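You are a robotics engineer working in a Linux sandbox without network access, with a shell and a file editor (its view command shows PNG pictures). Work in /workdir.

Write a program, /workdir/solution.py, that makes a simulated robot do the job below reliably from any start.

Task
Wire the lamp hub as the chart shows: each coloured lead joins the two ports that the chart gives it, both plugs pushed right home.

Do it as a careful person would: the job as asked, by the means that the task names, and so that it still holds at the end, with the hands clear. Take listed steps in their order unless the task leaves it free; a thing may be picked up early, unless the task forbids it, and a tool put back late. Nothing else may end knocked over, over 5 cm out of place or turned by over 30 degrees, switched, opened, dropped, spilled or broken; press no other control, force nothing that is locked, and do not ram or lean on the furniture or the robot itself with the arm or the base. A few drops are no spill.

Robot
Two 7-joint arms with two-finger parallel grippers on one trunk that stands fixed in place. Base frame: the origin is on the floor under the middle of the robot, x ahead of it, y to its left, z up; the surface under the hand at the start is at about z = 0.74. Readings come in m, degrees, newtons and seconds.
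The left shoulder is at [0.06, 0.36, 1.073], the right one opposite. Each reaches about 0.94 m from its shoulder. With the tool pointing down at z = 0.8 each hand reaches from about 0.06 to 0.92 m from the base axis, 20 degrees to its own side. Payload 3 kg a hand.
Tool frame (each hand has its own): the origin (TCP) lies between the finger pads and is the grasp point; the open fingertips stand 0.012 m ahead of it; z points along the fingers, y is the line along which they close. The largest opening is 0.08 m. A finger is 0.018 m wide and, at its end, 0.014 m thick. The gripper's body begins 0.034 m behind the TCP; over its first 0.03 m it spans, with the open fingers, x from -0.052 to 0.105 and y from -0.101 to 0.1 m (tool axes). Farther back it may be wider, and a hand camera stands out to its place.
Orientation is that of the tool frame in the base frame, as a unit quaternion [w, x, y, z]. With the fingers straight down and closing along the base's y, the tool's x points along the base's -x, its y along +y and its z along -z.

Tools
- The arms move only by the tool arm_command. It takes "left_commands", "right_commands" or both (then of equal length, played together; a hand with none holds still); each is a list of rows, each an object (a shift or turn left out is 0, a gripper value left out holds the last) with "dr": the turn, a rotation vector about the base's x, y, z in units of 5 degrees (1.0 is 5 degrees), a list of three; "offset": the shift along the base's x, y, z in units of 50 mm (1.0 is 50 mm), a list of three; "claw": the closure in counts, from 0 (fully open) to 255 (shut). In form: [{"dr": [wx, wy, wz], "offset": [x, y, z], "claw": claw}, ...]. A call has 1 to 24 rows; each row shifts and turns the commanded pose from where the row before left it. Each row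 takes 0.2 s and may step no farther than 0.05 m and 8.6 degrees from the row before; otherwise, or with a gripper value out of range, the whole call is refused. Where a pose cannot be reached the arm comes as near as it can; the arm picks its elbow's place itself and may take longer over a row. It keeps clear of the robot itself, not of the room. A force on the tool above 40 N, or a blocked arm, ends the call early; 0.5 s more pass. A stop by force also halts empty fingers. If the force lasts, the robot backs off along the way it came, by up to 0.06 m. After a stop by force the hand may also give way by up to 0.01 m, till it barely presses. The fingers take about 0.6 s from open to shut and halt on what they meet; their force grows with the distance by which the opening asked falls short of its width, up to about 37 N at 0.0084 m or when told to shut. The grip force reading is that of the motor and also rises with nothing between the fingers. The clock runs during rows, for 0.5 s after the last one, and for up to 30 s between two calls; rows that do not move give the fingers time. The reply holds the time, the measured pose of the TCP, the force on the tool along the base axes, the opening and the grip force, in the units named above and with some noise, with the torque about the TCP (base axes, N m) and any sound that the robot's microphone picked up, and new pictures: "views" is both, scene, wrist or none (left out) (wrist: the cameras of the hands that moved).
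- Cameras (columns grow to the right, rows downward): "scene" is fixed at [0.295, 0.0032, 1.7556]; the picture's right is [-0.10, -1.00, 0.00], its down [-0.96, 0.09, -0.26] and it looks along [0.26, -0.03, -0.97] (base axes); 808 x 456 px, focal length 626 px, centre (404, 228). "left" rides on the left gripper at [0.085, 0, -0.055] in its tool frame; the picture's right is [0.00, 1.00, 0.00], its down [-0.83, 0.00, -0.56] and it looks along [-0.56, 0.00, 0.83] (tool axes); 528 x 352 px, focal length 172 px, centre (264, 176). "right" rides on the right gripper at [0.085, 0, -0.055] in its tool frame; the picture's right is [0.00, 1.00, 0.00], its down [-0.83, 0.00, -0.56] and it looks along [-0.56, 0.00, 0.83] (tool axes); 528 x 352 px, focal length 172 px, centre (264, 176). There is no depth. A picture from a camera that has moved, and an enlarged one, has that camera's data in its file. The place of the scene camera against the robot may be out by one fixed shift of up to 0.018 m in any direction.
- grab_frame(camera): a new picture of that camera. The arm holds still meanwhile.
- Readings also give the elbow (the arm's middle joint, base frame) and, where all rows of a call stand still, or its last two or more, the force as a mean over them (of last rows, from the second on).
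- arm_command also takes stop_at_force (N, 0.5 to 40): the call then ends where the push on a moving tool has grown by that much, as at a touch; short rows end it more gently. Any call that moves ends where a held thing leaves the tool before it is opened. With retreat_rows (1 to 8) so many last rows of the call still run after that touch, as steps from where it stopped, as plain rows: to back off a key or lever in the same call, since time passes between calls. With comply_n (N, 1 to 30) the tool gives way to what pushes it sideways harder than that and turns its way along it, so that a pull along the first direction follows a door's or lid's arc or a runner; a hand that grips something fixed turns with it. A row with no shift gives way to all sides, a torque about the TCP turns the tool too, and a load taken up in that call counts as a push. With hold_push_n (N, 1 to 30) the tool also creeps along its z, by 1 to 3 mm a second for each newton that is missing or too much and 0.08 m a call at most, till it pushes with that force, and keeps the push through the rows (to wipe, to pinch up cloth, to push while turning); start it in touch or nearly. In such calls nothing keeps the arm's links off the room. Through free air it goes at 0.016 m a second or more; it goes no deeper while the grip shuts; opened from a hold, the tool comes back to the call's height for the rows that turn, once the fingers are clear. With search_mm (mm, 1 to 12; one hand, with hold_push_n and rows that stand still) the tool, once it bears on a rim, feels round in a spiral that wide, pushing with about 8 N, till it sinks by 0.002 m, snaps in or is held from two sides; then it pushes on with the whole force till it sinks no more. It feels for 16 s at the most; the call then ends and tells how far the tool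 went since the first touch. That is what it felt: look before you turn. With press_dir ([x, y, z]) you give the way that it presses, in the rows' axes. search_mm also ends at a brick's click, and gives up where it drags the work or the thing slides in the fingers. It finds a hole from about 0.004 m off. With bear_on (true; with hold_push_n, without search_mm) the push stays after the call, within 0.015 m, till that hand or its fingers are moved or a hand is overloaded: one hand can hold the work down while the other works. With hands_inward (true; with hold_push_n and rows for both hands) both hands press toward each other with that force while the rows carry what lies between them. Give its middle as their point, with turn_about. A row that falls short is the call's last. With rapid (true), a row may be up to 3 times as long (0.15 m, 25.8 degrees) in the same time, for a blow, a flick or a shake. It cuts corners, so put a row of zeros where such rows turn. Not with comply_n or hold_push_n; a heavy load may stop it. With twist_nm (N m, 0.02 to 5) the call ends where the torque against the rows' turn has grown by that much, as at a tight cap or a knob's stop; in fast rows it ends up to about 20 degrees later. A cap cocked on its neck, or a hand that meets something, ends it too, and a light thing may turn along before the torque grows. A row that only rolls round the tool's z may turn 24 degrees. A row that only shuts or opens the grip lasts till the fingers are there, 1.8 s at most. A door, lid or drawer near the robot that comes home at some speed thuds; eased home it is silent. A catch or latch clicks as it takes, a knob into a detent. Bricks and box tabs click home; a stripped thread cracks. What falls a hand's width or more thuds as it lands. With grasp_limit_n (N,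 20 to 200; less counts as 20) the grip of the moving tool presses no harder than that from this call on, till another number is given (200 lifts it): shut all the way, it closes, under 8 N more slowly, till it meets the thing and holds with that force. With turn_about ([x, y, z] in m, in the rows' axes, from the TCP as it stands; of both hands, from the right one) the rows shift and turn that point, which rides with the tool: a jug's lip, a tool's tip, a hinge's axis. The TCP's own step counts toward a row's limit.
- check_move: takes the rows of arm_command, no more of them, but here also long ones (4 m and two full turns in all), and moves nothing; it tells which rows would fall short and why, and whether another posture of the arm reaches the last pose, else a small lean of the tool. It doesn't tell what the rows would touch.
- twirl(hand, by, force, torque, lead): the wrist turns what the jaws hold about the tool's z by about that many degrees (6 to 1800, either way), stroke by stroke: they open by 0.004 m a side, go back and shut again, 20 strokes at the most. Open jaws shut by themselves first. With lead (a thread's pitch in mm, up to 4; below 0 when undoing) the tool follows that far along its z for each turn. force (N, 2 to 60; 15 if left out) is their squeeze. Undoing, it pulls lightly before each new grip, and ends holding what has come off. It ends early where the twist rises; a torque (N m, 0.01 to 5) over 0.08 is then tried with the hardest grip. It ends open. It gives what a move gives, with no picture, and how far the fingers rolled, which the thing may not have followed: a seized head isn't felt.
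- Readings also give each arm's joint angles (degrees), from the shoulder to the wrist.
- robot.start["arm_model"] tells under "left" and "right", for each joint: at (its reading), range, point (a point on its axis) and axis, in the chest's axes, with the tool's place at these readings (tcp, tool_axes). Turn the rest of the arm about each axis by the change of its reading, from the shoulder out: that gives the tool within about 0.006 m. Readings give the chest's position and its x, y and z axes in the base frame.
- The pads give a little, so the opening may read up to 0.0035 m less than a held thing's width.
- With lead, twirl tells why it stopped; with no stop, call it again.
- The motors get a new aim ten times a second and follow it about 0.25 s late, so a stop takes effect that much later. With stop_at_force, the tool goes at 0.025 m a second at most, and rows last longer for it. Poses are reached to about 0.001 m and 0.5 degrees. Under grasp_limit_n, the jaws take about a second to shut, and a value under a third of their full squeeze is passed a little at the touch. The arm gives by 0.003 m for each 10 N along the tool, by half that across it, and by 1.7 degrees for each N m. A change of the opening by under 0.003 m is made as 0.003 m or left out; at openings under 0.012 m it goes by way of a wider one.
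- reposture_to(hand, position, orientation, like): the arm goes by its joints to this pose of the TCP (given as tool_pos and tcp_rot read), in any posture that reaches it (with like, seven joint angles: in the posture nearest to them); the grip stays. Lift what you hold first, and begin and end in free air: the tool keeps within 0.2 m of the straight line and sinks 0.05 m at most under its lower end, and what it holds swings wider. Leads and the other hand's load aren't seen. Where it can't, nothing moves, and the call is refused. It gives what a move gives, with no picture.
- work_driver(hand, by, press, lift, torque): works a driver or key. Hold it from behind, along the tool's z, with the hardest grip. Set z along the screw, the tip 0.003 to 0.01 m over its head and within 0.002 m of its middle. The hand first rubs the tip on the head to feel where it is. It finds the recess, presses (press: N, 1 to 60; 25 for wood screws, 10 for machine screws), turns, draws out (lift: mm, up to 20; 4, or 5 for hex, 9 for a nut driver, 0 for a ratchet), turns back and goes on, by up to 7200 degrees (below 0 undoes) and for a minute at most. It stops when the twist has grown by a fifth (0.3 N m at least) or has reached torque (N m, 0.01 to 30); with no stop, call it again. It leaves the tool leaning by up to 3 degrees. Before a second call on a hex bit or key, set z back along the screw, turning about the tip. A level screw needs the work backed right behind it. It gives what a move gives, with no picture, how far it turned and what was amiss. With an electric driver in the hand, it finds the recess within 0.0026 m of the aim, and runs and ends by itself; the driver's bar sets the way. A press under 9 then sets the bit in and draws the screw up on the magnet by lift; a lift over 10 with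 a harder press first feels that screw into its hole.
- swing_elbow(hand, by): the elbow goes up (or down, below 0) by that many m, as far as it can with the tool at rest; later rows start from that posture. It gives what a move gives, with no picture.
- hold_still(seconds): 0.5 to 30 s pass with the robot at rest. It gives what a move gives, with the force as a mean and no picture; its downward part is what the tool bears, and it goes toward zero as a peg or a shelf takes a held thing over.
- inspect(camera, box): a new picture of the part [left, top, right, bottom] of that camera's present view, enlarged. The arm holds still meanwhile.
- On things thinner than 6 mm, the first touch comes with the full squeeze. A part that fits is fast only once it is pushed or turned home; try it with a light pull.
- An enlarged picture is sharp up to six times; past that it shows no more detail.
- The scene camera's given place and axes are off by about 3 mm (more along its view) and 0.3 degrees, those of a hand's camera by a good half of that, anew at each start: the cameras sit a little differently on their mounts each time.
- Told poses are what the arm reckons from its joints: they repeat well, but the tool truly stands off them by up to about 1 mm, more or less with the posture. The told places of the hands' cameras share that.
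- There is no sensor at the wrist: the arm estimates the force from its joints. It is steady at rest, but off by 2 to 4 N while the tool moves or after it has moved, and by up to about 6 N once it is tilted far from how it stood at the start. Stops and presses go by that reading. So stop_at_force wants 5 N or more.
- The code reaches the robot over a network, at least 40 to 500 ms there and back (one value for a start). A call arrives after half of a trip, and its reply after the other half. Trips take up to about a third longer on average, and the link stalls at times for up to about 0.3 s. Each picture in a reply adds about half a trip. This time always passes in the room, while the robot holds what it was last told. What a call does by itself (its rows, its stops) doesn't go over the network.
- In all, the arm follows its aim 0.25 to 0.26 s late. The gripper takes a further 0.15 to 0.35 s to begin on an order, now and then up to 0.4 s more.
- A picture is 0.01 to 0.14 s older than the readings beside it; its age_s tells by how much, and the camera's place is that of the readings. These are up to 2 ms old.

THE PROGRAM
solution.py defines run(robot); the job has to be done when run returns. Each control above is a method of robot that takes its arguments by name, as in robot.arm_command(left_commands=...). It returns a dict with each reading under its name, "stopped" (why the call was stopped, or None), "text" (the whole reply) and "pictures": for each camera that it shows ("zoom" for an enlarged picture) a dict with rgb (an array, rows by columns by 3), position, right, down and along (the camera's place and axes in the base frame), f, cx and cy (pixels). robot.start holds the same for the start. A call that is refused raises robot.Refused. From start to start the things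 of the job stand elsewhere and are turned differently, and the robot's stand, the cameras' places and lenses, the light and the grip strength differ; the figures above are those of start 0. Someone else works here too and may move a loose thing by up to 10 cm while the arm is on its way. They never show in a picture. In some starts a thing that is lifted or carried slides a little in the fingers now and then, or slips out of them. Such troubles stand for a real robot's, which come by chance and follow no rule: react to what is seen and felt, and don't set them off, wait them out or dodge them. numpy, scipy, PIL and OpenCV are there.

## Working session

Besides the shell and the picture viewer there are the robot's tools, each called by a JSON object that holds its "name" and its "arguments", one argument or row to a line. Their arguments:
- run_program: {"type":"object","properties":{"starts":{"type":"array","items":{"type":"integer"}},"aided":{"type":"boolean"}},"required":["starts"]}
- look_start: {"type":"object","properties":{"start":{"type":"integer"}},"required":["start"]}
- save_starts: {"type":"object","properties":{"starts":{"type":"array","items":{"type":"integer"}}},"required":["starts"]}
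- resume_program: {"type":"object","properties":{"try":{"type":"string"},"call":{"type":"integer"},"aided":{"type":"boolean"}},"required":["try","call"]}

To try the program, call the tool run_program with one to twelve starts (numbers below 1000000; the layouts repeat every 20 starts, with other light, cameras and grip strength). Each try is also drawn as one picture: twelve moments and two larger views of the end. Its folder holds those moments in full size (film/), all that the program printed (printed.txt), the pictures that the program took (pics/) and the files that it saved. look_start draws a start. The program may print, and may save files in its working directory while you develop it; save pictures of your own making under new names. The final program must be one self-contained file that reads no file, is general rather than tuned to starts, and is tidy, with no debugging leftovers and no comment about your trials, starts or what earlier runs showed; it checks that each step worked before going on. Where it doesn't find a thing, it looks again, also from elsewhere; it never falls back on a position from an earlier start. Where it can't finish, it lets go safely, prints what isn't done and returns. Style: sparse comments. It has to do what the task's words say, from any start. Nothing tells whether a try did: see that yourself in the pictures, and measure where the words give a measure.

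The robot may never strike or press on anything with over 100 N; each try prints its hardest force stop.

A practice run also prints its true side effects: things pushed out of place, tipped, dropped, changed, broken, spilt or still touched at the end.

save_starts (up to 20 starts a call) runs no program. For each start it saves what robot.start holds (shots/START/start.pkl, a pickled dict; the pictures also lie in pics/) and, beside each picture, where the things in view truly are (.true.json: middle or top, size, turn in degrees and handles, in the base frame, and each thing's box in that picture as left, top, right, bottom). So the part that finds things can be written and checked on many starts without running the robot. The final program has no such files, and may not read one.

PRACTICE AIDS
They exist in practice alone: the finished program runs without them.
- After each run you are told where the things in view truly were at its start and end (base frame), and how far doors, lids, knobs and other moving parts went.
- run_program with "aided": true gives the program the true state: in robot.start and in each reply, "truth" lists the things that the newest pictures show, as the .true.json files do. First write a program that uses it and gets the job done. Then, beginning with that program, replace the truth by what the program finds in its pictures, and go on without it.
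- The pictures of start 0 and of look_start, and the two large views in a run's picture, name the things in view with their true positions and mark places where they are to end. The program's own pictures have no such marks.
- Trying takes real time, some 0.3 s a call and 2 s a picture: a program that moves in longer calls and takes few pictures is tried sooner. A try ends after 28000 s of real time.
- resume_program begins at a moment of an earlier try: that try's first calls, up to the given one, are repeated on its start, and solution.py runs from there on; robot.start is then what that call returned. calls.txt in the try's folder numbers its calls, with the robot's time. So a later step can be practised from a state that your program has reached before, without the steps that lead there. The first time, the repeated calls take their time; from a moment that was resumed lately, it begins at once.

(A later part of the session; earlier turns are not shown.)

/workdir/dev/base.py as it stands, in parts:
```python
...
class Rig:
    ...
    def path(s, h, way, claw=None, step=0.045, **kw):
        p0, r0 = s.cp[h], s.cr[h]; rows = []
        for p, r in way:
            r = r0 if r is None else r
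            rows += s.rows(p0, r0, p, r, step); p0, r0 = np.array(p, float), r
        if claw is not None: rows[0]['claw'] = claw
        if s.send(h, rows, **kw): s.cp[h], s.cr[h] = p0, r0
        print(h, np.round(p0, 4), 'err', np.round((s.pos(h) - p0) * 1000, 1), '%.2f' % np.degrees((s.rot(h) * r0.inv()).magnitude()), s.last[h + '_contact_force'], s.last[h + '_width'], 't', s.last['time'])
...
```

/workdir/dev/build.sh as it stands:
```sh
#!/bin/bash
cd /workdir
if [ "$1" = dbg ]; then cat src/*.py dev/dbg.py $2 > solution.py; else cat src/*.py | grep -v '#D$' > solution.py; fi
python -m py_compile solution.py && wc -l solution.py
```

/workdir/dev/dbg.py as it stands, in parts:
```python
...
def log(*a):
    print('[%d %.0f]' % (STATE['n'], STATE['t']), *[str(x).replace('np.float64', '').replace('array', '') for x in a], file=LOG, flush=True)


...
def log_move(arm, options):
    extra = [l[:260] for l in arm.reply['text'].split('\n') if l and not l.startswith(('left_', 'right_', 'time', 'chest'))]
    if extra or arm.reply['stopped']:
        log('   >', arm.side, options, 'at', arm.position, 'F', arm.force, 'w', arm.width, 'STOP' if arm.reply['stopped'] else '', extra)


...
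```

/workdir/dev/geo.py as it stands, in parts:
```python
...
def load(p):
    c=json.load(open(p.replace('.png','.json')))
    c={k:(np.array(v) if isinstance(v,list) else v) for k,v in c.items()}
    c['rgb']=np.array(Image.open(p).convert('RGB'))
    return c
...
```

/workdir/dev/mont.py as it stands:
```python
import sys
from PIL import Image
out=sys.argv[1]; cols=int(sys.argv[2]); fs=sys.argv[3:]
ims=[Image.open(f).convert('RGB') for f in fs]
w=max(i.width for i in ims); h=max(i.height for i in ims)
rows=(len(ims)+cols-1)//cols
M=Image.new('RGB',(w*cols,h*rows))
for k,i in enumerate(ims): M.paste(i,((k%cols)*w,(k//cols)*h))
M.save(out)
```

{"name": "run_program", "arguments": {
  "starts": [0,31]
}}

```text
start 0: the program ran to its end; ended at 4701 s after 3093 calls; force stops 2, the hardest at 40 N; side effects: none; picture: runs/008_start0/film.png
truly, at the start (base frame, m): yellow lead middle [0.444, -0.178, 0.752]; yellow jack plug middle [0.57, -0.152, 0.755], turned -89.0 degrees; yellow jack plug middle [0.571, -0.2, 0.755], turned -89.0 degrees; blue lead middle [0.438, 0.262, 0.752]; blue jack plug middle [0.563, 0.288, 0.755], turned -89.0 degrees; blue jack plug middle [0.564, 0.24, 0.755], turned -89.0 degrees; purple lead middle [0.448, -0.398, 0.752]; purple jack plug middle [0.574, -0.372, 0.755], turned -89.0 degrees; purple jack plug middle [0.574, -0.42, 0.755], turned -89.0 degrees; green lead middle [0.441, 0.042, 0.752]; green jack plug middle [0.567, 0.068, 0.755], turned -89.0 degrees; green jack plug middle [0.568, 0.02, 0.755], turned -89.0 degrees; orange lead middle [0.439, 0.152, 0.752]; orange jack plug middle [0.565, 0.178, 0.755], turned -89.0 degrees; orange jack plug middle [0.566, 0.13, 0.755], turned -89.0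 degrees; white lead middle [0.446, -0.288, 0.752]
truly, at the end (base frame, m): yellow lead middle [0.505, 0.107, 0.765]; yellow jack plug middle [0.619, 0.194, 0.786], turned -89.0 degrees; yellow jack plug middle [0.62, 0.084, 0.786], turned -89.0 degrees; blue lead middle [0.516, -0.09, 0.766]; blue jack plug middle [0.621, 0.044, 0.786], turned -89.0 degrees; blue jack plug middle [0.621, -0.225, 0.786], turned -90.0 degrees; purple lead middle [0.464, 0.001, 0.764]; purple jack plug middle [0.543, 0.002, 0.761], turned -100.0 degrees; purple jack plug middle [0.617, 0.004, 0.785], turned -88.0 degrees; green lead middle [0.541, -0.155, 0.772]; green jack plug middle [0.622, -0.036, 0.786], turned 91.0 degrees; green jack plug middle [0.626, -0.265, 0.786], turned 91.0 degrees; orange lead middle [0.508, 0.051, 0.766]; orange jack plug middle [0.62, 0.154, 0.786], turned -89.0 degrees; orange jack plug middle [0.618, -0.075, 0.786], turned -91.0 degrees; white lead middle [0.524, -0.224, 0.769]
o orange plug was seen from close by
no orange plug was seen from close by
a white plug was not found
the fingers met something beside the white plug
a white plug was not found
a white plug was not found
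no white plug was seen from close by
a white plug was not found
a white plug was not found
the fingers met something beside the white plug
a white plug was not found
a yellow plug was not found
a yellow plug was not found
no yellow plug was seen from close by
a yellow plug was not found
the right hand fell short
no yellow plug was seen from close by
a yellow plug was not found
a yellow plug was not found
no yellow plug was seen from close by
a yellow plug was not found
a yellow plug was not found
no yellow plug was seen from close by
a yellow plug was not found
a yellow plug was not found
no green plug was seen from close by
no green plug was seen from close by
no green plug was seen from close by
no green plug was seen from close by
no green plug was seen from close by
no green plug was seen from close by
no green plug was seen from close by
no green plug was seen from close by
no green plug was seen from close by
no green plug was seen from close by
no green plug was seen from close by
no green plug was seen from close by
no green plug was seen from close by
no green plug was seen from close by
no blue plug was seen from close by
no blue plug was seen from close by
no blue plug was seen from close by
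no blue plug was seen from close by
no blue plug was seen from close by
no blue plug was seen from close by
no blue plug was seen from close by
no blue plug was seen from close by
no blue plug was seen from close by
no blue plug was seen from close by
no blue plug was seen from close by
no blue plug was seen from close by
no blue plug was seen from close by
no blue plug was seen from close by
no purple plug was seen from close by
the left hand was stopped: stopped in row 1 (left hand): the force on the tool changed by as much as was asked; the commanded pose now lies on the row's line, as far along as the tool got
no purple plug was seen from close by
the purple plug has moved
no purple plug was seen from close by
no purple plug was seen from close by
no purple plug was seen from close by
the purple plug has moved
no purple plug was seen from close by
the purple plug has moved
no purple plug was seen from close by
no purple plug was seen from close by
the purple plug has moved
the fingers met something beside the white plug
Not wired: orange, yellow, purple

start 31: the program ran to its end; ended at 3930 s after 2291 calls; force stops 1, the hardest at 40 N; side effects: none; picture: runs/008_start31/film.png
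truly, at the start (base frame, m): yellow lead middle [0.54, -0.062, 0.752]; yellow jack plug middle [0.666, -0.038, 0.755], turned -90.0 degrees; yellow jack plug middle [0.666, -0.086, 0.755], turned -90.0 degrees; blue lead middle [0.538, 0.378, 0.752]; blue jack plug middle [0.665, 0.402, 0.755], turned -90.0 degrees; blue jack plug middle [0.665, 0.355, 0.755], turned -90.0 degrees; purple lead middle [0.541, -0.282, 0.752]; purple jack plug middle [0.667, -0.258, 0.755], turned -90.0 degrees; purple jack plug middle [0.667, -0.306, 0.755], turned -90.0 degrees; green lead middle [0.54, 0.158, 0.752]; green jack plug middle [0.665, 0.182, 0.755], turned -90.0 degrees; green jack plug middle [0.666, 0.134, 0.755], turned -90.0 degrees; orange lead middle [0.539, 0.268, 0.752]; orange jack plug middle [0.665, 0.292, 0.755], turned -90.0 degrees; orange jack plug middle [0.665, 0.244, 0.755], turned -90.0 degrees; white lead middle [0.541, -0.172, 0.752]
truly, at the end (base frame, m): yellow lead middle [0.63, 0.189, 0.768]; yellow jack plug middle [0.717, 0.308, 0.786], turned -89.0 degrees; yellow jack plug middle [0.722, 0.199, 0.786], turned -90.0 degrees; blue lead middle [0.617, 0.02, 0.771]; blue jack plug middle [0.722, 0.159, 0.786], turned -89.0 degrees; blue jack plug middle [0.722, -0.111, 0.786], turned -90.0 degrees; purple lead middle [0.607, 0.234, 0.772]; purple jack plug middle [0.722, 0.349, 0.786], turned -90.0 degrees; purple jack plug middle [0.717, 0.119, 0.785], turned -91.0 degrees; green lead middle [0.608, -0.034, 0.765]; green jack plug middle [0.72, 0.079, 0.786], turned -90.0 degrees; green jack plug middle [0.721, -0.151, 0.786], turned -90.0 degrees; orange lead middle [0.612, 0.171, 0.773]; orange jack plug middle [0.719, 0.268, 0.786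], turned 91.0 degrees; orange jack plug middle [0.717, 0.039, 0.786], turned -91.0 degrees; white lead middle [0.61, -0.128, 0.769]
 port
no white plug was seen from close by
no white plug was seen from close by
no white plug was seen from close by
no white plug was seen from close by
no white plug was seen from close by
a white plug was not found
a white plug was not found
a white plug was not found
a white plug was not found
a white plug was not found
a white plug was not found
a white plug was not found
a white plug was not found
the left hand was stopped: stopped in row 1 (left hand): the force on the tool changed by as much as was asked; the commanded pose now lies on the row's line, as far along as the tool got
no orange plug was seen from close by
no orange plug was seen from close by
the orange plug has moved
a white plug was not found
a white plug was not found
a white plug was not found
a white plug was not found
a white plug was not found
a white plug was not found
a white plug was not found
a white plug was not found
a white plug was not found
a white plug was not found
a white plug was not found
a white plug was not found
a white plug was not found
no yellow plug was seen from close by
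the yellow plug has moved
no yellow plug was seen from close by
the yellow plug has moved
no yellow plug was seen from close by
no yellow plug was seen from close by
the yellow plug has moved
no yellow plug was seen from close by
the yellow plug has moved
no yellow plug was seen from close by
no yellow plug was seen from close by
a yellow plug was not found
no yellow plug was seen from close by
the yellow plug has moved
no blue plug was seen from close by
no blue plug was seen from close by
no blue plug was seen from close by
no blue plug was seen from close by
no blue plug was seen from close by
no blue plug was seen from close by
no blue plug was seen from close by
no blue plug was seen from close by
no blue plug was seen from close by
no blue plug was seen from close by
no blue plug was seen from close by
no blue plug was seen from close by
no blue plug was seen from close by
no blue plug was seen from close by
the fingers met something beside the white plug
the white plug did not stay in its port
no white plug was seen from close by
no white plug was seen from close by
the white plug has moved
no white plug was seen from close by
no white plug was seen from close by
no white plug was seen from close by
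no white plug was seen from close by
no white plug was seen from close by
no white plug was seen from close by
a white plug was not found
a white plug was not found
Not wired: blue, white
```

```bash
cd /workdir
head -c 9000 runs/008_start31/log.txt; ls runs/008_start31/pics | wc -l
```

```text
[1 2]    > left {} at [0.4496 0.1993 1.0198] F [ 1.   0.5 -0.5] w 0.0  ["left joints allow a turn about the tool's z of: [240.0, -140.0]"]
[2 4]    > right {} at [ 0.4492 -0.2001  1.0194] F [-0.2  0.9 -0.4] w 0.0  ["right joints allow a turn about the tool's z of: [140.0, -240.0]"]
[4 4] board plugs 16
[5 9]    > right {} at [ 0.4202 -0.5503  1.0001] F [-1.4  0.1 -1. ] w 0.0  ["right joints allow a turn about the tool's z of: [150.0, -220.0]"]
[6 12]    > left {} at [0.7221 0.3469 0.8803] F [ 0.5  0.8 -1.4] w 0.0  ["left joints allow a turn about the tool's z of: [240.0, -150.0]"]
[8 15]    > left {} at [0.6623 0.2676 0.8992] F [-0.5 -1.6  0.2] w 0.0  ["left joints allow a turn about the tool's z of: [250.0, -140.0]"]
[10 17]    > left {} at [0.7218 0.1874 0.8796] F [-0.3 -0.6  1. ] w 0.0  ["left joints allow a turn about the tool's z of: [250.0, -130.0]"]
[12 19]    > left {} at [0.6622 0.1073 0.8995] F [0.7 0.9 0.2] w 0.0  ["left joints allow a turn about the tool's z of: [260.0, -120.0]"]
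[14 20]    > left {} at [0.7226 0.0274 0.8796] F [-0.1  0.5  0.3] w 0.0  ["left joints allow a turn about the tool's z of: [260.0, -100.0]"]
[16 25]    > left {} at [0.4189 0.5487 0.9994] F [ 0.9 -0.6 -1. ] w 0.0  ["left joints allow a turn about the tool's z of: [220.0, -150.0]"]
[17 29]    > right {} at [ 0.7215 -0.2535  0.8804] F [-0.6  0.3  1.2] w 0.0  ["right joints allow a turn about the tool's z of: [140.0, -240.0]"]
[19 31]    > right {} at [ 0.6609 -0.1734  0.9009] F [-0.4 -0.7  0. ] w 0.0  ["right joints allow a turn about the tool's z of: [130.0, -260.0]"]
[21 33]    > right {} at [ 0.7206 -0.0926  0.8805] F [-0.5 -0.6 -0.2] w 0.0  ["right joints allow a turn about the tool's z of: [120.0, -250.0]"]
[23 34]    > right {} at [ 0.6615 -0.0129  0.9002] F [-0.8  0.4 -1.5] w 0.0  ["right joints allow a turn about the tool's z of: [110.0, -260.0]"]
[25 36]    > right {} at [0.7209 0.0671 0.8808] F [ 0.4 -1.5  0.6] w 0.0  ["right joints allow a turn about the tool's z of: [90.0, -250.0]"]
[26 36] holes [10, 9] 14
[26 36] hub [0.7267 0.0529 0.    ] 0.23047059498845865 apart [ 0.0005 -0.0027 -0.0009] [ 0.2958  0.2558  0.2158  0.1457  0.1058  0.0657  0.0257 -0.0142 -0.0542 -0.0943 -0.1642 -0.2043 -0.2694 -0.3095]
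[27 39]    > right {} at [0.6765 0.0521 1.    ] F [1.9 0.1 0.9] w 0.0  ["right joints allow a turn about the tool's z of: [110.0, -290.0]"]
[28 39] chart ['purple', 'yellow', 'orange', 'yellow', 'blue', 'purple', 'green', 'orange', 'white', 'red', 'blue', 'green', 'red', 'white']
[29 43]    > left {} at [0.546  0.2518 1.0001] F [-0.5 -0.7 -0.7] w 0.0  ["left joints allow a turn about the tool's z of: [220.0, -100.0]"]
[30 46]    > right {} at [ 0.5461 -0.1475  1.0005] F [-0.6  1.2 -1.3] w 0.0  ["right joints allow a turn about the tool's z of: [90.0, -230.0]"]
[33 50]    > right {} at [ 0.4201 -0.5502  0.9996] F [-0.1 -1.4  0. ] w 0.0  ["right joints allow a turn about the tool's z of: [140.0, -230.0]"]
[34 53]    > left {} at [0.6035 0.2115 0.8441] F [ 1.  -2.2 -0.5] w 0.0  ["left joints allow a turn about the tool's z of: [260.0, -140.0]"]
[35 54]    > left {} at [0.6037 0.2112 0.7815] F [0.  0.2 0.6] w 0.0  ["left joints allow a turn about the tool's z of: [260.0, -140.0]"]
[36 57]    > left {'stop_at_force': 6} at [0.6029 0.2111 0.7623] F [ 1.1 -0.1  1. ] w 0.0 STOP ["left joints allow a turn about the tool's z of: [260.0, -140.0]", "stopped in row 13 (left hand): the force on the tool changed by as much as was asked; the commanded pose now lies on the row's line, as far along as the tool got"]
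[36 57] floor left [0.6041 0.2129 0.753 ] True 0.7503
[37 58]    > left {} at [0.6034 0.2114 0.7923] F [ 0.   0.9 -1.1] w 0.0  ["left joints allow a turn about the tool's z of: [260.0, -140.0]"]
[38 60]    > left {} at [0.603  0.2109 0.844 ] F [ 0.8 -0.2 -0.5] w 0.0  ["left joints allow a turn about the tool's z of: [260.0, -140.0]"]
[39 63]    > left {} at [0.4218 0.5495 1.0001] F [ 0.7 -1.5 -0.3] w 0.0  ["left joints allow a turn about the tool's z of: [220.0, -150.0]"]
[40 68]    > right {} at [ 0.6069 -0.1187  0.8456] F [-0.2  1.  -1.2] w 0.0  ["right joints allow a turn about the tool's z of: [130.0, -270.0]"]
[41 70]    > right {} at [ 0.6059 -0.1181  0.7825] F [-0.6 -0.7  1.3] w 0.0  ["right joints allow a turn about the tool's z of: [130.0, -270.0]"]
[42 73]    > right {'stop_at_force': 6} at [ 0.6063 -0.1177  0.7622] F [ 0.7 -0.7  0.6] w 0.0 STOP ["right joints allow a turn about the tool's z of: [130.0, -270.0]", "stopped in row 13 (right hand): the force on the tool changed by as much as was asked; the commanded pose now lies on the row's line, as far along as the tool got"]
[42 73] floor right [ 0.6074 -0.1171  0.753 ] True 0.7502
[43 74]    > right {} at [ 0.6064 -0.118   0.7918] F [-0.4 -0.6 -0.5] w 0.0  ["right joints allow a turn about the tool's z of: [130.0, -270.0]"]
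[43 74] loose red [((0.96), 19, 65, -1), ((0.95), -28, 65, 0), ((0.95), 21, 63, 0), ((0.95), -27, 63, 0), ((0.59), -26, 85, 172)]
[43 74] loose orange [((0.96), 190, 65, 1), ((0.95), 237, 64, 0), ((0.95), 193, 62, 0), ((0.59), 195, 83, 171), ((0.5), 235, 84, -170)]
[43 74] loose yellow [((0.87), -89, 66, 0), ((0.84), -136, 66, 0), ((0.8), -89, 65, 1), ((0.64), -137, 63, 1), ((0.61), -139, 84, -171)]
[43 74] loose green [((0.95), 129, 65, -1), ((0.95), 81, 64, -1), ((0.95), 83, 62, 1), ((0.95), 130, 62, 0), ((0.56), 85, 83, 172)]
[43 74] loose blue [((0.96), 347, 64, -1), ((0.95), 299, 64, 0), ((0.54), 301, 84, 170), ((0.51), 349, 89, 169)]
[43 74] loose purple [((0.96), -356, 65, 0), ((0.96), -308, 65, 2), ((0.46), -649, 59, 152), ((0.44), -470, 20, 38)]
[43 74] loose white [((0.83), -249, 61, 0), ((0.83), -200, 58, 0), ((0.72), -204, 56, -2)]
[43 74] order ('yellow', 'red', 'green', 'orange', 'blue', 'purple', 'white')
[44 76]    > right {} at [ 0.6059 -0.1179  0.845 ] F [ 0.6  0.8 -0.6] w 0.0  ["right joints allow a turn about the tool's z of: [130.0, -270.0]"]
[45 78]    > right {} at [ 0.5472 -0.148   0.9991] F [-1.7  0.6 -0.5] w 0.0  ["right joints allow a turn about the tool's z of: [90.0, -230.0]"]
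[46 81]    > left {} at [0.5483 0.2507 1.0003] F [-0.4  2.6  0.7] w 0.0  ["left joints allow a turn about the tool's z of: [220.0, -100.0]"]
[48 81] loose yellow [((0.88), -89, 66, 0), ((0.86), -136, 65, 0), ((0.7), -90, 63, 1), ((0.67), -138, 64, 0), ((0.61), -139, 85, -172)]
[48 81] MOVE yellow end 0 left (50, 120) cost 5.0
[49 86]    > right {} at [ 0.4201 -0.5498  0.9997] F [-1.1 -0.1  0.8] w 0.0  ["right joints allow a turn about the tool's z of: [140.0, -230.0]"]
[50 89]    > left {} at [0.6627 0.0089 0.8459] F [ 0.3 -0.1 -0.8] w 0.0  ["left joints allow a turn about the tool's z of: [270.0, -110.0]"]
[52 92]    > left {} at [ 0.6623 -0.0812  0.8444] F [-0.2  1.3 -0.1] w 0.0  ["left joints allow a turn about the tool's z of: [270.0, -90.0]"]
[54 93]    > left {} at [ 0.7325 -0.0364  0.8459] F [ 1.5  0.3 -0.3] w 0.0  ["left joints allow a turn about the tool's z of: [250.0, -90.0]"]
[55 93] study yellow rough [ 0.6615 -0.036   0.7557  0.      0.    ] fit [ 0.6665 -0.0389  0.7532  0.0038 -1.2677]
[55 93] grasp Grasp(position=([ 0.6645, -0.0389,  0.763 ]), yaw=(0.0037555739047263614), pitch=(0.0), opening=(0.021), firm=True) cost 0.0 cord 4 d 0.061
[56 95]    > left {} at [ 0.6658 -0.0391  0.8455] F [ 0.4  0.9 -1.5] w 0.0  ["left joints allow a turn about the tool's z of: [270.0, -100.0]"]
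[57 97]    > left {'stop_at_force': 10} at [ 0.665  -0.0389  0.8123] F [-0.3 -0.3  0.9] w 0.0  ["left joints allow a turn about the tool's z of: [270.0, -100.0]"]
[58 97] last look [ 0.2023  0.0406  0.0279  0.0706 -1.912 ] share 1.00
[59 100]    > left {'stop_at_force': 7} at [ 0.6654 -0.0393  0.7783] F [-0.8  0.3  1.8] w 0.0  ["left joints allow a turn about the tool's z of: [270.0, -100.0]"]
[60 101]    > left {} at [ 0.6653 -0.0393  0.7784] F [-0.6  0.2  2. ] w 0.021  ["left joints allow a turn about the tool's z of: [270.0, -100.0]"]
[61 103]    > left {'stop_at_force': 7} at [ 0.665  -0.0389  0.7626] F [ 0.5 -1.7 -0.4] w 0.021  ["left joints allow a turn about the tool's z of: [270.0, -100.0]"]
[62 105]    > left {} at [ 0.665  -0.0388  0.7626] F [ 0.5 -1.9 -0.2] w 0.0099  ["left joints allow a turn about the tool's z of: [270.0, -100.0]"]
[62 105] gripped 0.0099 Load(colour='yellow', middle=([-0.0017, -0.    ,  0.0094]), axis=([-0.9985,  0.0031,  0.0555]), firm=True)
[63 109]    > left {'stop_at_force': 12} at [ 0.6345 -0.0393  0.8498] F [ 0.7 -0.2  0.5] w 0.0098  ["left joints allow a turn about the tool's z of: [270.0, -110.0]"]
[64 116]    > left {'stop_at_force': 12} at [0.6245 0.1076 0.8494] F [ 1.  -0.9 -1.1] w 0.0098  ["left joints allow a turn about the tool's z of: [280.0, -110.0]"]
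[65 119]    > left {'stop_at_force': 12} at [0.6241 0.1071 0.8041] F [ 0.   0.1 -0.5] w 0.0098  ["left joints allow a turn about the tool's z of: [290.0, -110.0]"]
[66 123]    > left {'stop_at_force': 7} at [0.6052 0.1022 0.7637] F [ 0.3 -1.9  1.7] w 0.0098  ["left joints a1402
```

View /workdir/runs/008_start31/film.png

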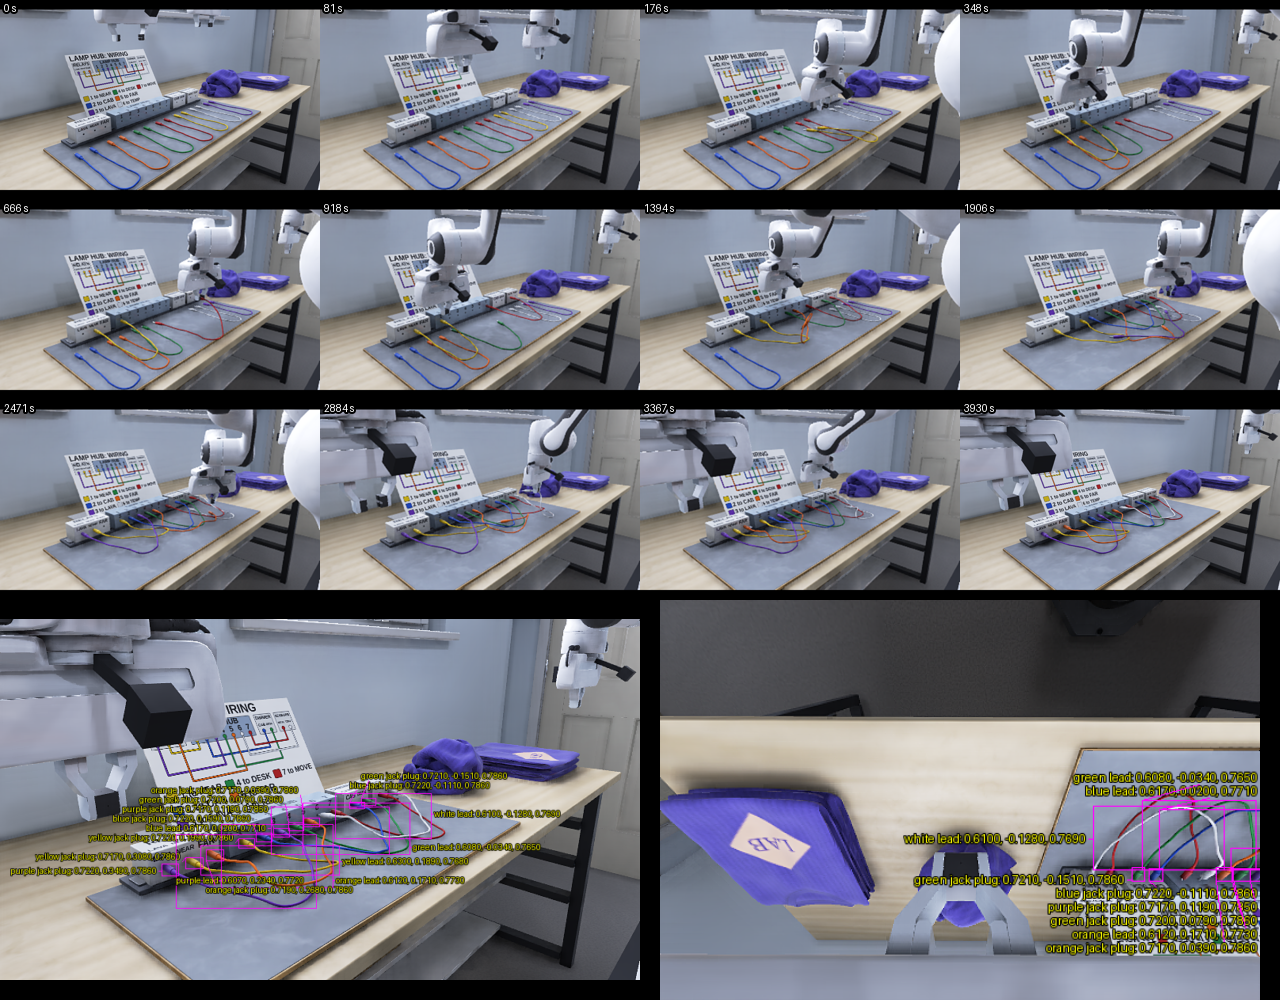

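```bash
cd /workdir; sed -i "s/('left_', 'right_', 'time', 'chest')/('left_', 'right_', 'time', 'chest', 'left joints', 'right joints')/" dev/dbg.py; grep -E "MOVE|SETBACK|seated|push gap|entered|searched|in hand|heard" runs/008_start31/log.txt | sed -E 's/"(left|right) joints allow[^"]*",? ?//' | cut -c1-210 | head -120
```

```text
[48 81] MOVE yellow end 0 left (50, 120) cost 5.0
[72 131] MOVE yellow end 1 left (-4, 158) cost 3.9
[96 182] MOVE yellow end 0 left port 1 cost 2.7
[109 203] SETBACK the fingers met something beside the yellow plug
[115 212] MOVE yellow end 0 left port 1 cost 2.6
[135 256] in hand [-1.6315 -1.3682  0.2084  0.2937 -0.4695] 0.59 0.76 [-2.7583 -1.4063  4.4319  0.     19.2754] 0.75 0.92
[137 260] entered gap 4.6 force [-4.4 -0.1  0.8] 
[138 260]   push gap 4.0 force 6.4 
[139 262]   push gap 2.8 force 7.2 
[140 262]   push gap 2.6 force 11.6 
[141 264]   push gap 2.3 force 15.5 
[142 264]   push gap 2.4 force 15.2 
[143 266]   push gap 1.7 force 17.4 
[144 267]   push gap 1.2 force 19.1 
[145 268]   push gap -0.2 force 18.1 
[146 269]   push gap -1.4 force 18.4 
[147 270]   push gap -1.5 force 18.0 
[148 271]   push gap -3.7 force 19.2 
[149 272]   push gap -4.4 force 21.6 
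[150 273]   push gap -4.5 force 24.6 
[156 280] seated 1 yellow gap -0.06 score 1.87 share 1.00
[160 287] MOVE yellow end 1 left port 3 cost 1.0
[180 330] in hand [-1.1153  0.0413  0.9714 -0.3602  0.3082] 1.00 1.00 [-0.8586  0.0232  4.7742  0.1905 36.8033] 0.83 0.92
[182 334] entered gap 3.9 force [-2.6  2.4 -0.1] 
[183 335]   push gap 2.9 force 3.4 
[184 336]   push gap 2.3 force 5.3 
[185 337]   push gap 1.9 force 7.6 
[186 338]   push gap 1.5 force 12.2 
[187 340]   push gap 0.8 force 13.7 
[188 340]   push gap 0.6 force 14.6 
[189 342]   push gap -0.2 force 17.8 
[190 342]   push gap -1.9 force 16.0 
[191 344]   push gap -2.5 force 17.8 
[192 344]    > left {} at [0.7172 0.1988 0.7947] F [-17.1   3.3   2.8] w 0.0095  ['heard: snap', 'stops so far: 1, the hardest at 40 N']
[192 344]   push gap -3.7 force 17.1 heard: snap
[197 350] seated 3 yellow gap -3.37 score 1.40 share 1.00
[201 356] MOVE red end 1 left (-130, 120) cost 3.0
[225 404] MOVE red end 1 left (-130, 120) cost 3.0
[249 451] MOVE red end 1 left (-130, 120) cost 3.0
[273 499] MOVE red end 1 left (-130, 120) cost 3.0
[297 545] MOVE red end 1 left (-130, 120) cost 3.0
[322 593] MOVE red end 1 left (-130, 120) cost 3.0
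[346 639] MOVE red end 1 left (-160, 124) cost 3.1
[370 685] MOVE red end 0 right port 9 cost 2.0
[389 723] in hand [-0.5225  0.9407  0.7341 -0.0373  2.9372] 1.00 1.00 [-2.2205  0.9584  1.9308  0.1379  1.4072] 1.00 1.00
[391 728] entered gap 6.0 force [ 2.3  2.2 -0.7] 
[392 729]   push gap 6.0 force -0.5 
[393 730]   push gap 6.0 force 4.4 
[394 731]   push gap 4.9 force 5.8 
[395 732]   push gap 3.9 force 6.3 
[396 733]   push gap 3.4 force 8.5 
[397 734]   push gap 2.8 force 11.1 
[398 735]   push gap 2.5 force 13.8 
[399 736]   push gap 2.4 force 14.7 
[400 737]   push gap 1.3 force 16.8 
[401 738]   push gap 0.8 force 21.1 
[402 739]   push gap 0.7 force 22.5 
[403 740]   push gap -0.3 force 22.8 
[404 741]   push gap -1.6 force 23.8 
[405 742]   push gap -3.0 force 23.4 
[410 748] seated 9 red gap 0.52 score 1.93 share 1.00
[414 754] MOVE red end 1 right port 12 cost 1.0
[433 793] in hand [-0.2315  0.0013  0.3556 -0.1435  2.7026] 1.00 1.00 [-4.626   0.1104  5.7326  0.0019 91.0415] 0.33 0.08
[435 798] entered gap 4.4 force [-6.2  0.8  2.1] 
[436 798]   push gap 3.7 force 9.2 
[437 800]   push gap 3.4 force 10.4 
[438 801]   push gap 2.6 force 14.2 
[439 802]   push gap 2.2 force 16.1 
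[440 803]   push gap 1.5 force 18.0 
[441 804]   push gap 1.2 force 19.2 
[442 805]   push gap 0.0 force 19.1 
[443 806]   push gap -0.9 force 18.2 
[444 807]    > right {} at [ 0.7139 -0.2162  0.7932] F [-19.3   0.    6.2] w 0.0098  ['heard: snap', 'stops so far: 1, the hardest at 40 N']
[444 807]   push gap -2.4 force 19.3 heard: snap
[449 812] seated 12 red gap -2.21 score 1.67 share 1.00
[453 818] MOVE green end 1 left (-10, 120) cost 3.0
[477 866] MOVE green end 1 left (-40, 120) cost 3.1
[501 912] MOVE green end 0 left port 6 cost 2.0
[520 948] in hand [-1.6615  0.3028  0.9871 -0.147   1.0309] 0.82 0.82 [ -4.1571  -0.3369   4.748   -0.2011 114.5172] 0.42 0.00
[522 952] entered gap 7.3 force [ 0.3 -1.9 -1. ] 
[523 953]   push gap 6.3 force 0.8 
[524 954]   push gap 5.3 force 0.8 
[525 955]   push gap 4.9 force 3.0 
[526 956]   push gap 4.8 force 3.7 
[527 957]   push gap 2.9 force 1.8 
[528 958]   push gap 1.6 force 2.1 
[529 959]   push gap 1.3 force 4.0 
[530 960]   push gap 0.8 force 6.0 
[531 961]   push gap -0.3 force 10.2 
[532 962]   push gap -0.7 force 11.9 
[533 963]   push gap -0.8 force 12.6 
[534 964]   push gap -1.2 force 16.0 
[535 965]   push gap -2.1 force 16.4 
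[536 966]   push gap -3.1 force 17.5 
[541 971] seated 6 green gap -2.64 score 1.80 share 1.00
[545 978] MOVE green end 1 right port 11 cost 1.0
[564 1019] in hand [-0.1711  0.1185  0.3139 -0.165   2.3893] 1.00 1.00 [-5.2782  0.1139  8.1993  0.0269 18.953 ] 0.42 0.86
[566 1024] entered gap 4.3 force [ 0.5  0.4 -0.6] 
[567 1025]   push gap 4.3 force 2.9 
[568 1026]   push gap 4.3 force 4.9 
[569 1027]   push gap 2.9 force 4.4 
[570 1028]   push gap 1.9 force 8.1 
[571 1029]   push gap 1.6 force 9.8 
[572 1030]   push gap 1.2 force 12.5 
[573 1031]   push gap 0.9 force 14.1 
[574 1032]   push gap 0.4 force 16.3 
[575 1033]   push gap -0.1 force 19.1 
[576 1034]   push gap -0.5 force 20.6 
[577 1035]   push gap -1.4 force 22.6 
[578 1036]   push gap -2.6 force 22.6 
[579 1037]   push gap -4.8 force 20.3 
[580 1038]   push gap -5.5 force 19.8 
[585 1043] seated 11 green gap -3.27 score 1.37 share 1.00
[589 1049] MOVE orange end 1 left port 7 cost 2.8
[608 1088] in hand [-0.4001  0.0531  0.3439 -0.1713  1.9135] 1.00 1.00 [ -3.469   -0.0572   5.9868  -0.0441 118.7706] 0.42 0.00
[610 1093] entered gap 4.1 force [0.9 0.8 0.3] 
[611 1094]   push gap 4.1 force 3.8 
[612 1095]   push gap 3.9 force 5.1 
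[613 1096]   push gap 2.4 force 5.4 
[614 1097]   push gap 1.6 force 5.6 
```

```bash
cd /workdir; P=runs/008_start31/pics; python dev/mont.py v/a.png 3 $P/156_zoom.png $P/197_zoom.png $P/410_zoom.png $P/449_zoom.png $P/541_zoom.png $P/585_zoom.png $P/135_zoom.png $P/180_zoom.png $P/520_zoom.png; grep -E "seated" runs/008_start31/log.txt | cut -c1-80 | awk '{printf "%s %s:%s/%s | ", $1,$4,$7,$9} END {print ""}'; grep -E "seated" runs/008_start0/log.txt | cut -c1-80 | awk '{printf "%s %s:%s/%s | ", $1,$4,$7,$9} END {print ""}'; grep -h "heard" runs/008_start*/log.txt | grep -o "heard[^']*" | sort | uniq -c
```

```text
[156 1:-0.06/1.87 | [197 3:-3.37/1.40 | [410 9:0.52/1.93 | [449 12:-2.21/1.67 | [541 6:-2.64/1.80 | [585 11:-3.27/1.37 | [629 7:-1.73/1.87 | [925 4:-7.02/0.80 | [965 10:-6.57/0.97 | [1081 5:-2.96/1.87 | [1124 0:-8.34/0.73 | [1164 13:-6.36/0.69 | [1254 0:-8.66/0.73 | [1256 1:-4.45/0.75 | [1258 2:0.50/0.17 | [1260 3:-8.24/0.87 | [1262 4:-8.34/0.77 | [1264 5:-3.97/1.07 | [1266 6:-6.60/0.90 | [1268 7:-1.20/0.40 | [1271 8:-2.00/0.00 | [1273 9:-3.28/1.23 | [1275 10:-8.29/0.90 | [1277 11:-6.20/1.03 | [1279 12:-6.89/0.90 | [1281 13:-6.40/0.69 | [1668 0:-6.86/0.77 | [1670 1:-4.36/0.61 | [1672 2:0.50/0.21 | [1674 3:-8.29/0.87 | [1676 4:-8.42/0.70 | [1678 5:-3.42/1.10 | [1680 6:-7.04/0.87 | [1682 7:-2.97/0.80 | [1685 8:-2.00/0.00 | [1687 9:-2.98/0.83 | [1689 10:-8.07/0.90 | [1691 11:-6.29/1.00 | [1693 12:-6.61/0.97 | [1695 13:-6.51/0.88 | [1908 2:-5.83/0.97 | [2150 8:-0.29/0.11 | [2263 0:-7.23/0.73 | [2265 1:-4.95/0.77 | [2267 2:-6.38/0.93 | [2269 3:-6.09/0.77 | [2271 4:-6.14/0.63 | [2273 5:-4.53/0.93 | [2275 6:-7.84/0.80 | [2277 7:-3.84/0.77 | [2280 8:0.15/0.00 | [2282 9:-3.85/1.23 | [2284 10:-8.67/0.87 | [2286 11:-7.18/1.00 | [2288 12:-7.64/0.87 | [2290 13:-6.98/0.88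 | 
[137 1:2.55/1.97 | [152 1:-1.67/1.90 | [260 3:-1.31/1.63 | [323 9:-2.17/1.10 | [367 12:-1.00/1.97 | [511 11:-2.14/2.00 | [550 6:-3.44/1.23 | [594 7:-0.10/2.00 | [726 2:-5.13/1.03 | [839 4:-5.04/0.93 | [883 10:-1.25/1.60 | [1015 5:-3.27/1.47 | [1248 13:-6.52/0.56 | [1366 0:-2.00/0.00 | [1368 1:-4.39/0.44 | [1370 2:-3.45/0.58 | [1372 3:-6.19/0.97 | [1374 4:-7.10/0.90 | [1376 5:-3.29/1.37 | [1379 6:-7.43/0.90 | [1381 7:-2.45/2.00 | [1383 8:-2.00/0.00 | [1386 9:-5.82/0.63 | [1388 10:-3.31/1.40 | [1390 11:-6.73/0.81 | [1392 12:-2.79/0.65 | [1394 13:-6.96/0.69 | [2380 0:1.50/0.03 | [2382 1:-6.73/0.55 | [2384 2:-7.13/0.78 | [2386 3:-6.13/0.70 | [2388 4:-7.31/0.63 | [2390 5:-2.62/0.67 | [2393 6:-6.26/0.67 | [2395 7:-2.12/1.90 | [2397 8:-2.00/0.00 | [2399 9:-6.88/0.80 | [2401 10:-2.69/1.83 | [2403 11:-6.83/1.00 | [2405 12:-5.50/1.01 | [2407 13:-7.06/0.88 | [3062 8:-6.99/0.94 | [3065 0:1.50/0.07 | [3067 1:-6.82/0.65 | [3069 2:-4.37/0.61 | [3071 3:-6.83/0.87 | [3073 4:-7.42/0.80 | [3075 5:-2.53/1.60 | [3078 6:-7.27/0.73 | [3080 7:-1.65/1.81 | [3082 8:-6.83/0.88 | [3084 9:-6.75/0.80 | [3086 10:-2.59/1.70 | [3088 11:-7.06/0.78 | [3090 12:-5.77/0.71 | [3092 13:-6.95/0.88 | 
     30 heard: snap
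      1 heard: thudTraceback (most recent call last):
  File "/workdir/dev/mont.py", line 4, in <module>
    ims=[Image.open(f).convert('RGB') for f in fs]
         ~~~~~~~~~~^^^
    fp = builtins.open(filename, "rb")
FileNotFoundError: [Errno 2] No such file or directory: 'runs/008_start31/pics/156_zoom.png'
```

View /workdir/v/a.png

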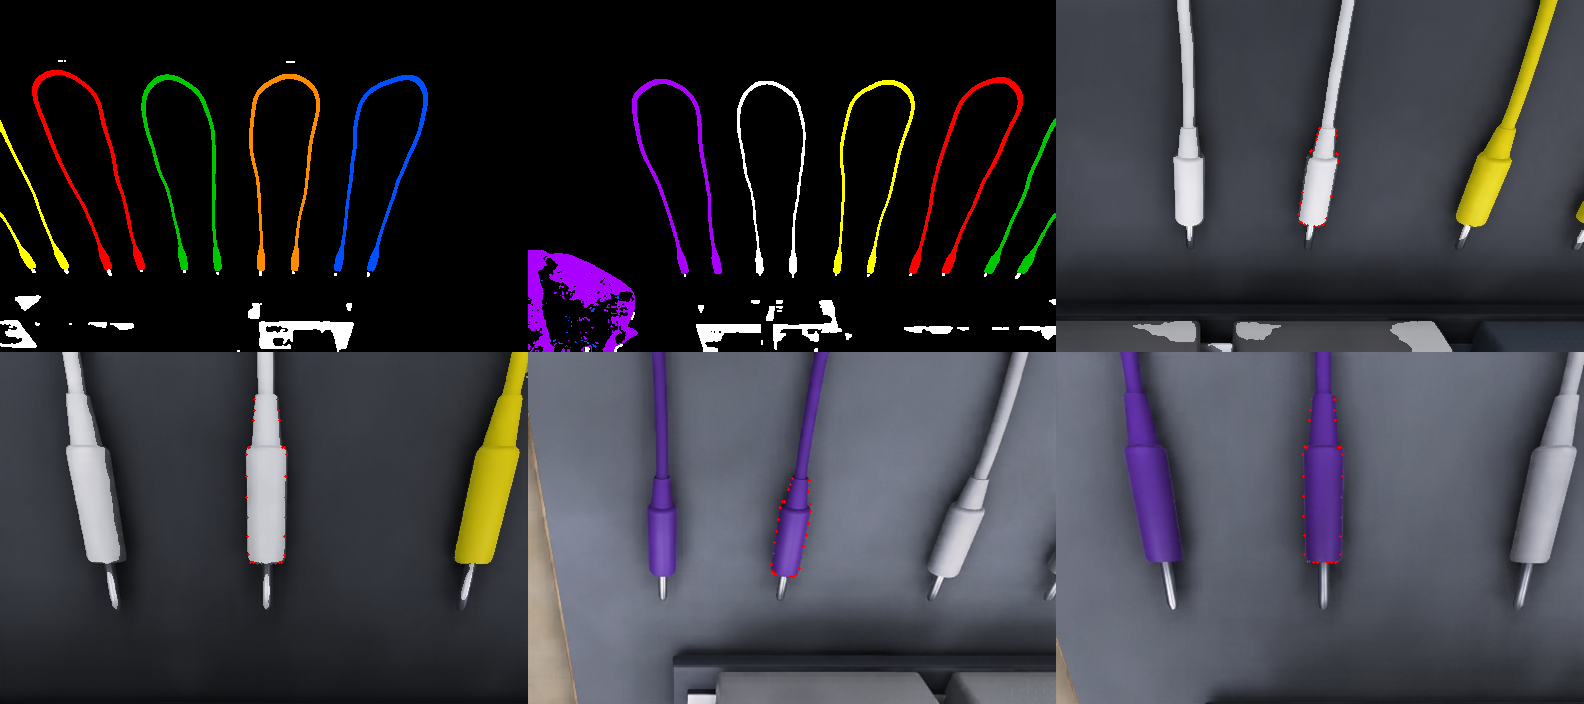

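```bash
cd /workdir; ls runs/008_start31/pics | grep png | sort -n | head -70 | tr '\n' ' '; echo; sed -n '150,160p' runs/008_start31/calls.txt; grep -E "heard" runs/008_start31/log.txt | cut -c1-100 | grep -v "push gap"
```

```text
000_left.png 000_right.png 000_scene.png 003_zoom.png 004_zoom.png 008_zoom.png 011_zoom.png 013_zoom.png 015_zoom.png 018_zoom.png 022_zoom.png 024_zoom.png 026_zoom.png 029_zoom.png 031_zoom.png 033_zoom.png 038_zoom.png 039_zoom.png 059_zoom.png 060_zoom.png 064_zoom.png 066_zoom.png 068_zoom.png 072_zoom.png 090_zoom.png 091_zoom.png 095_zoom.png 097_zoom.png 099_zoom.png 103_zoom.png 119_zoom.png 120_zoom.png 124_zoom.png 126_zoom.png 128_zoom.png 132_zoom.png 141_zoom.png 142_zoom.png 145_zoom.png 148_zoom.png 150_zoom.png 153_zoom.png 165_zoom.png 188_zoom.png 191_zoom.png 192_zoom.png 195_zoom.png 198_zoom.png 200_zoom.png 203_zoom.png 215_zoom.png 233_zoom.png 236_zoom.png 237_zoom.png 240_zoom.png 242_zoom.png 245_zoom.png 248_zoom.png 262_zoom.png 263_zoom.png 267_zoom.png 269_zoom.png 271_zoom.png 274_zoom.png 288_zoom.png 289_zoom.png 293_zoom.png 295_zoom.png 297_zoom.png 300_zoom.png 
150 272.9 s arm_command
151 274.1 s arm_command
152 275.2 s arm_command
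153 276.4 s arm_command
154 278.0 s arm_command
155 280.1 s arm_command
156 280.4 s inspect
157 283.1 s arm_command
158 287.2 s arm_command
159 287.5 s inspect
160 288.0 s inspect
[192 344]    > left {} at [0.7172 0.1988 0.7947] F [-17.1   3.3   2.8] w 0.0095  ["left joints allow
[444 807]    > right {} at [ 0.7139 -0.2162  0.7932] F [-19.3   0.    6.2] w 0.0098  ["right joints 
[920 1652]    > left {} at [0.7175 0.1586 0.7931] F [-11.    0.8   1.7] w 0.0098  ["left joints allo
[960 1721]    > right {} at [ 0.7168 -0.1112  0.7917] F [-13.   -2.7   1.5] w 0.01  ["right joints a
[1119 2026]    > left {} at [0.7189 0.3491 0.7919] F [-14.   -2.9   3.8] w 0.01  ["left joints allow
[1159 2087]    > right {} at [ 0.7208 -0.2564  0.7921] F [-11.6   1.2   2. ] w 0.0098  ["right joint
[1541 2752]    > right {} at [ 0.5474 -0.1474  0.9997] F [0.1 0.1 0.8] w 0.02  ["right joints allow 
```

```bash
cd /workdir; cat > dev/pic.py <<'E'
import sys,glob,json,os,numpy as np
from PIL import Image, ImageDraw
def table(R):
    calls=[int(l.split()[0]) for l in open(R+'/calls.txt') if l.split()[-1]=='inspect']
    fs=sorted(glob.glob(R+'/pics/*_zoom.png'),key=lambda f:int(os.path.basename(f).split('_')[0]))
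    return dict(zip(calls,fs))
def picture(R,call):
    T=table(R); c=max(k for k in T if k<=call); f=T[c]
    j=json.load(open(f[:-4]+'.json')); j['rgb']=np.array(Image.open(f).convert('RGB')); j['call']=c
    return j
if __name__=='__main__':
    R='/workdir/runs/'+sys.argv[1]; cols=int(sys.argv[2]); ims=[]
    for a in sys.argv[3:]:
        if ':' in a: r,a=a.split(':'); R='/workdir/runs/'+r
        p=picture(R,int(a)); im=Image.fromarray(p['rgb']); ImageDraw.Draw(im).text((4,4),str(p['call']),fill=(255,255,0)); ims.append(im)
    w,h=528,352; M=Image.new('RGB',(w*cols,h*((len(ims)+cols-1)//cols)))
    for k,i in enumerate(ims): M.paste(i,((k%cols)*w,(k//cols)*h))
    M.save('/workdir/v/a.png')
E
python dev/pic.py 008_start31 3 156 1256 197 1260 410 1273 135 180 1271; cat runs/008_start31/pics/165_zoom.json
```

```text
{"position": [0.585, 0.3069, 0.8234], "right": [-0.0074, 1.0, 0.0021], "down": [0.612, 0.0028, 0.7908], "along": [0.7908, 0.0071, -0.6121], "f": 1029.5, "cx": 270.0, "cy": -88.0, "age_s": 0.044}
```

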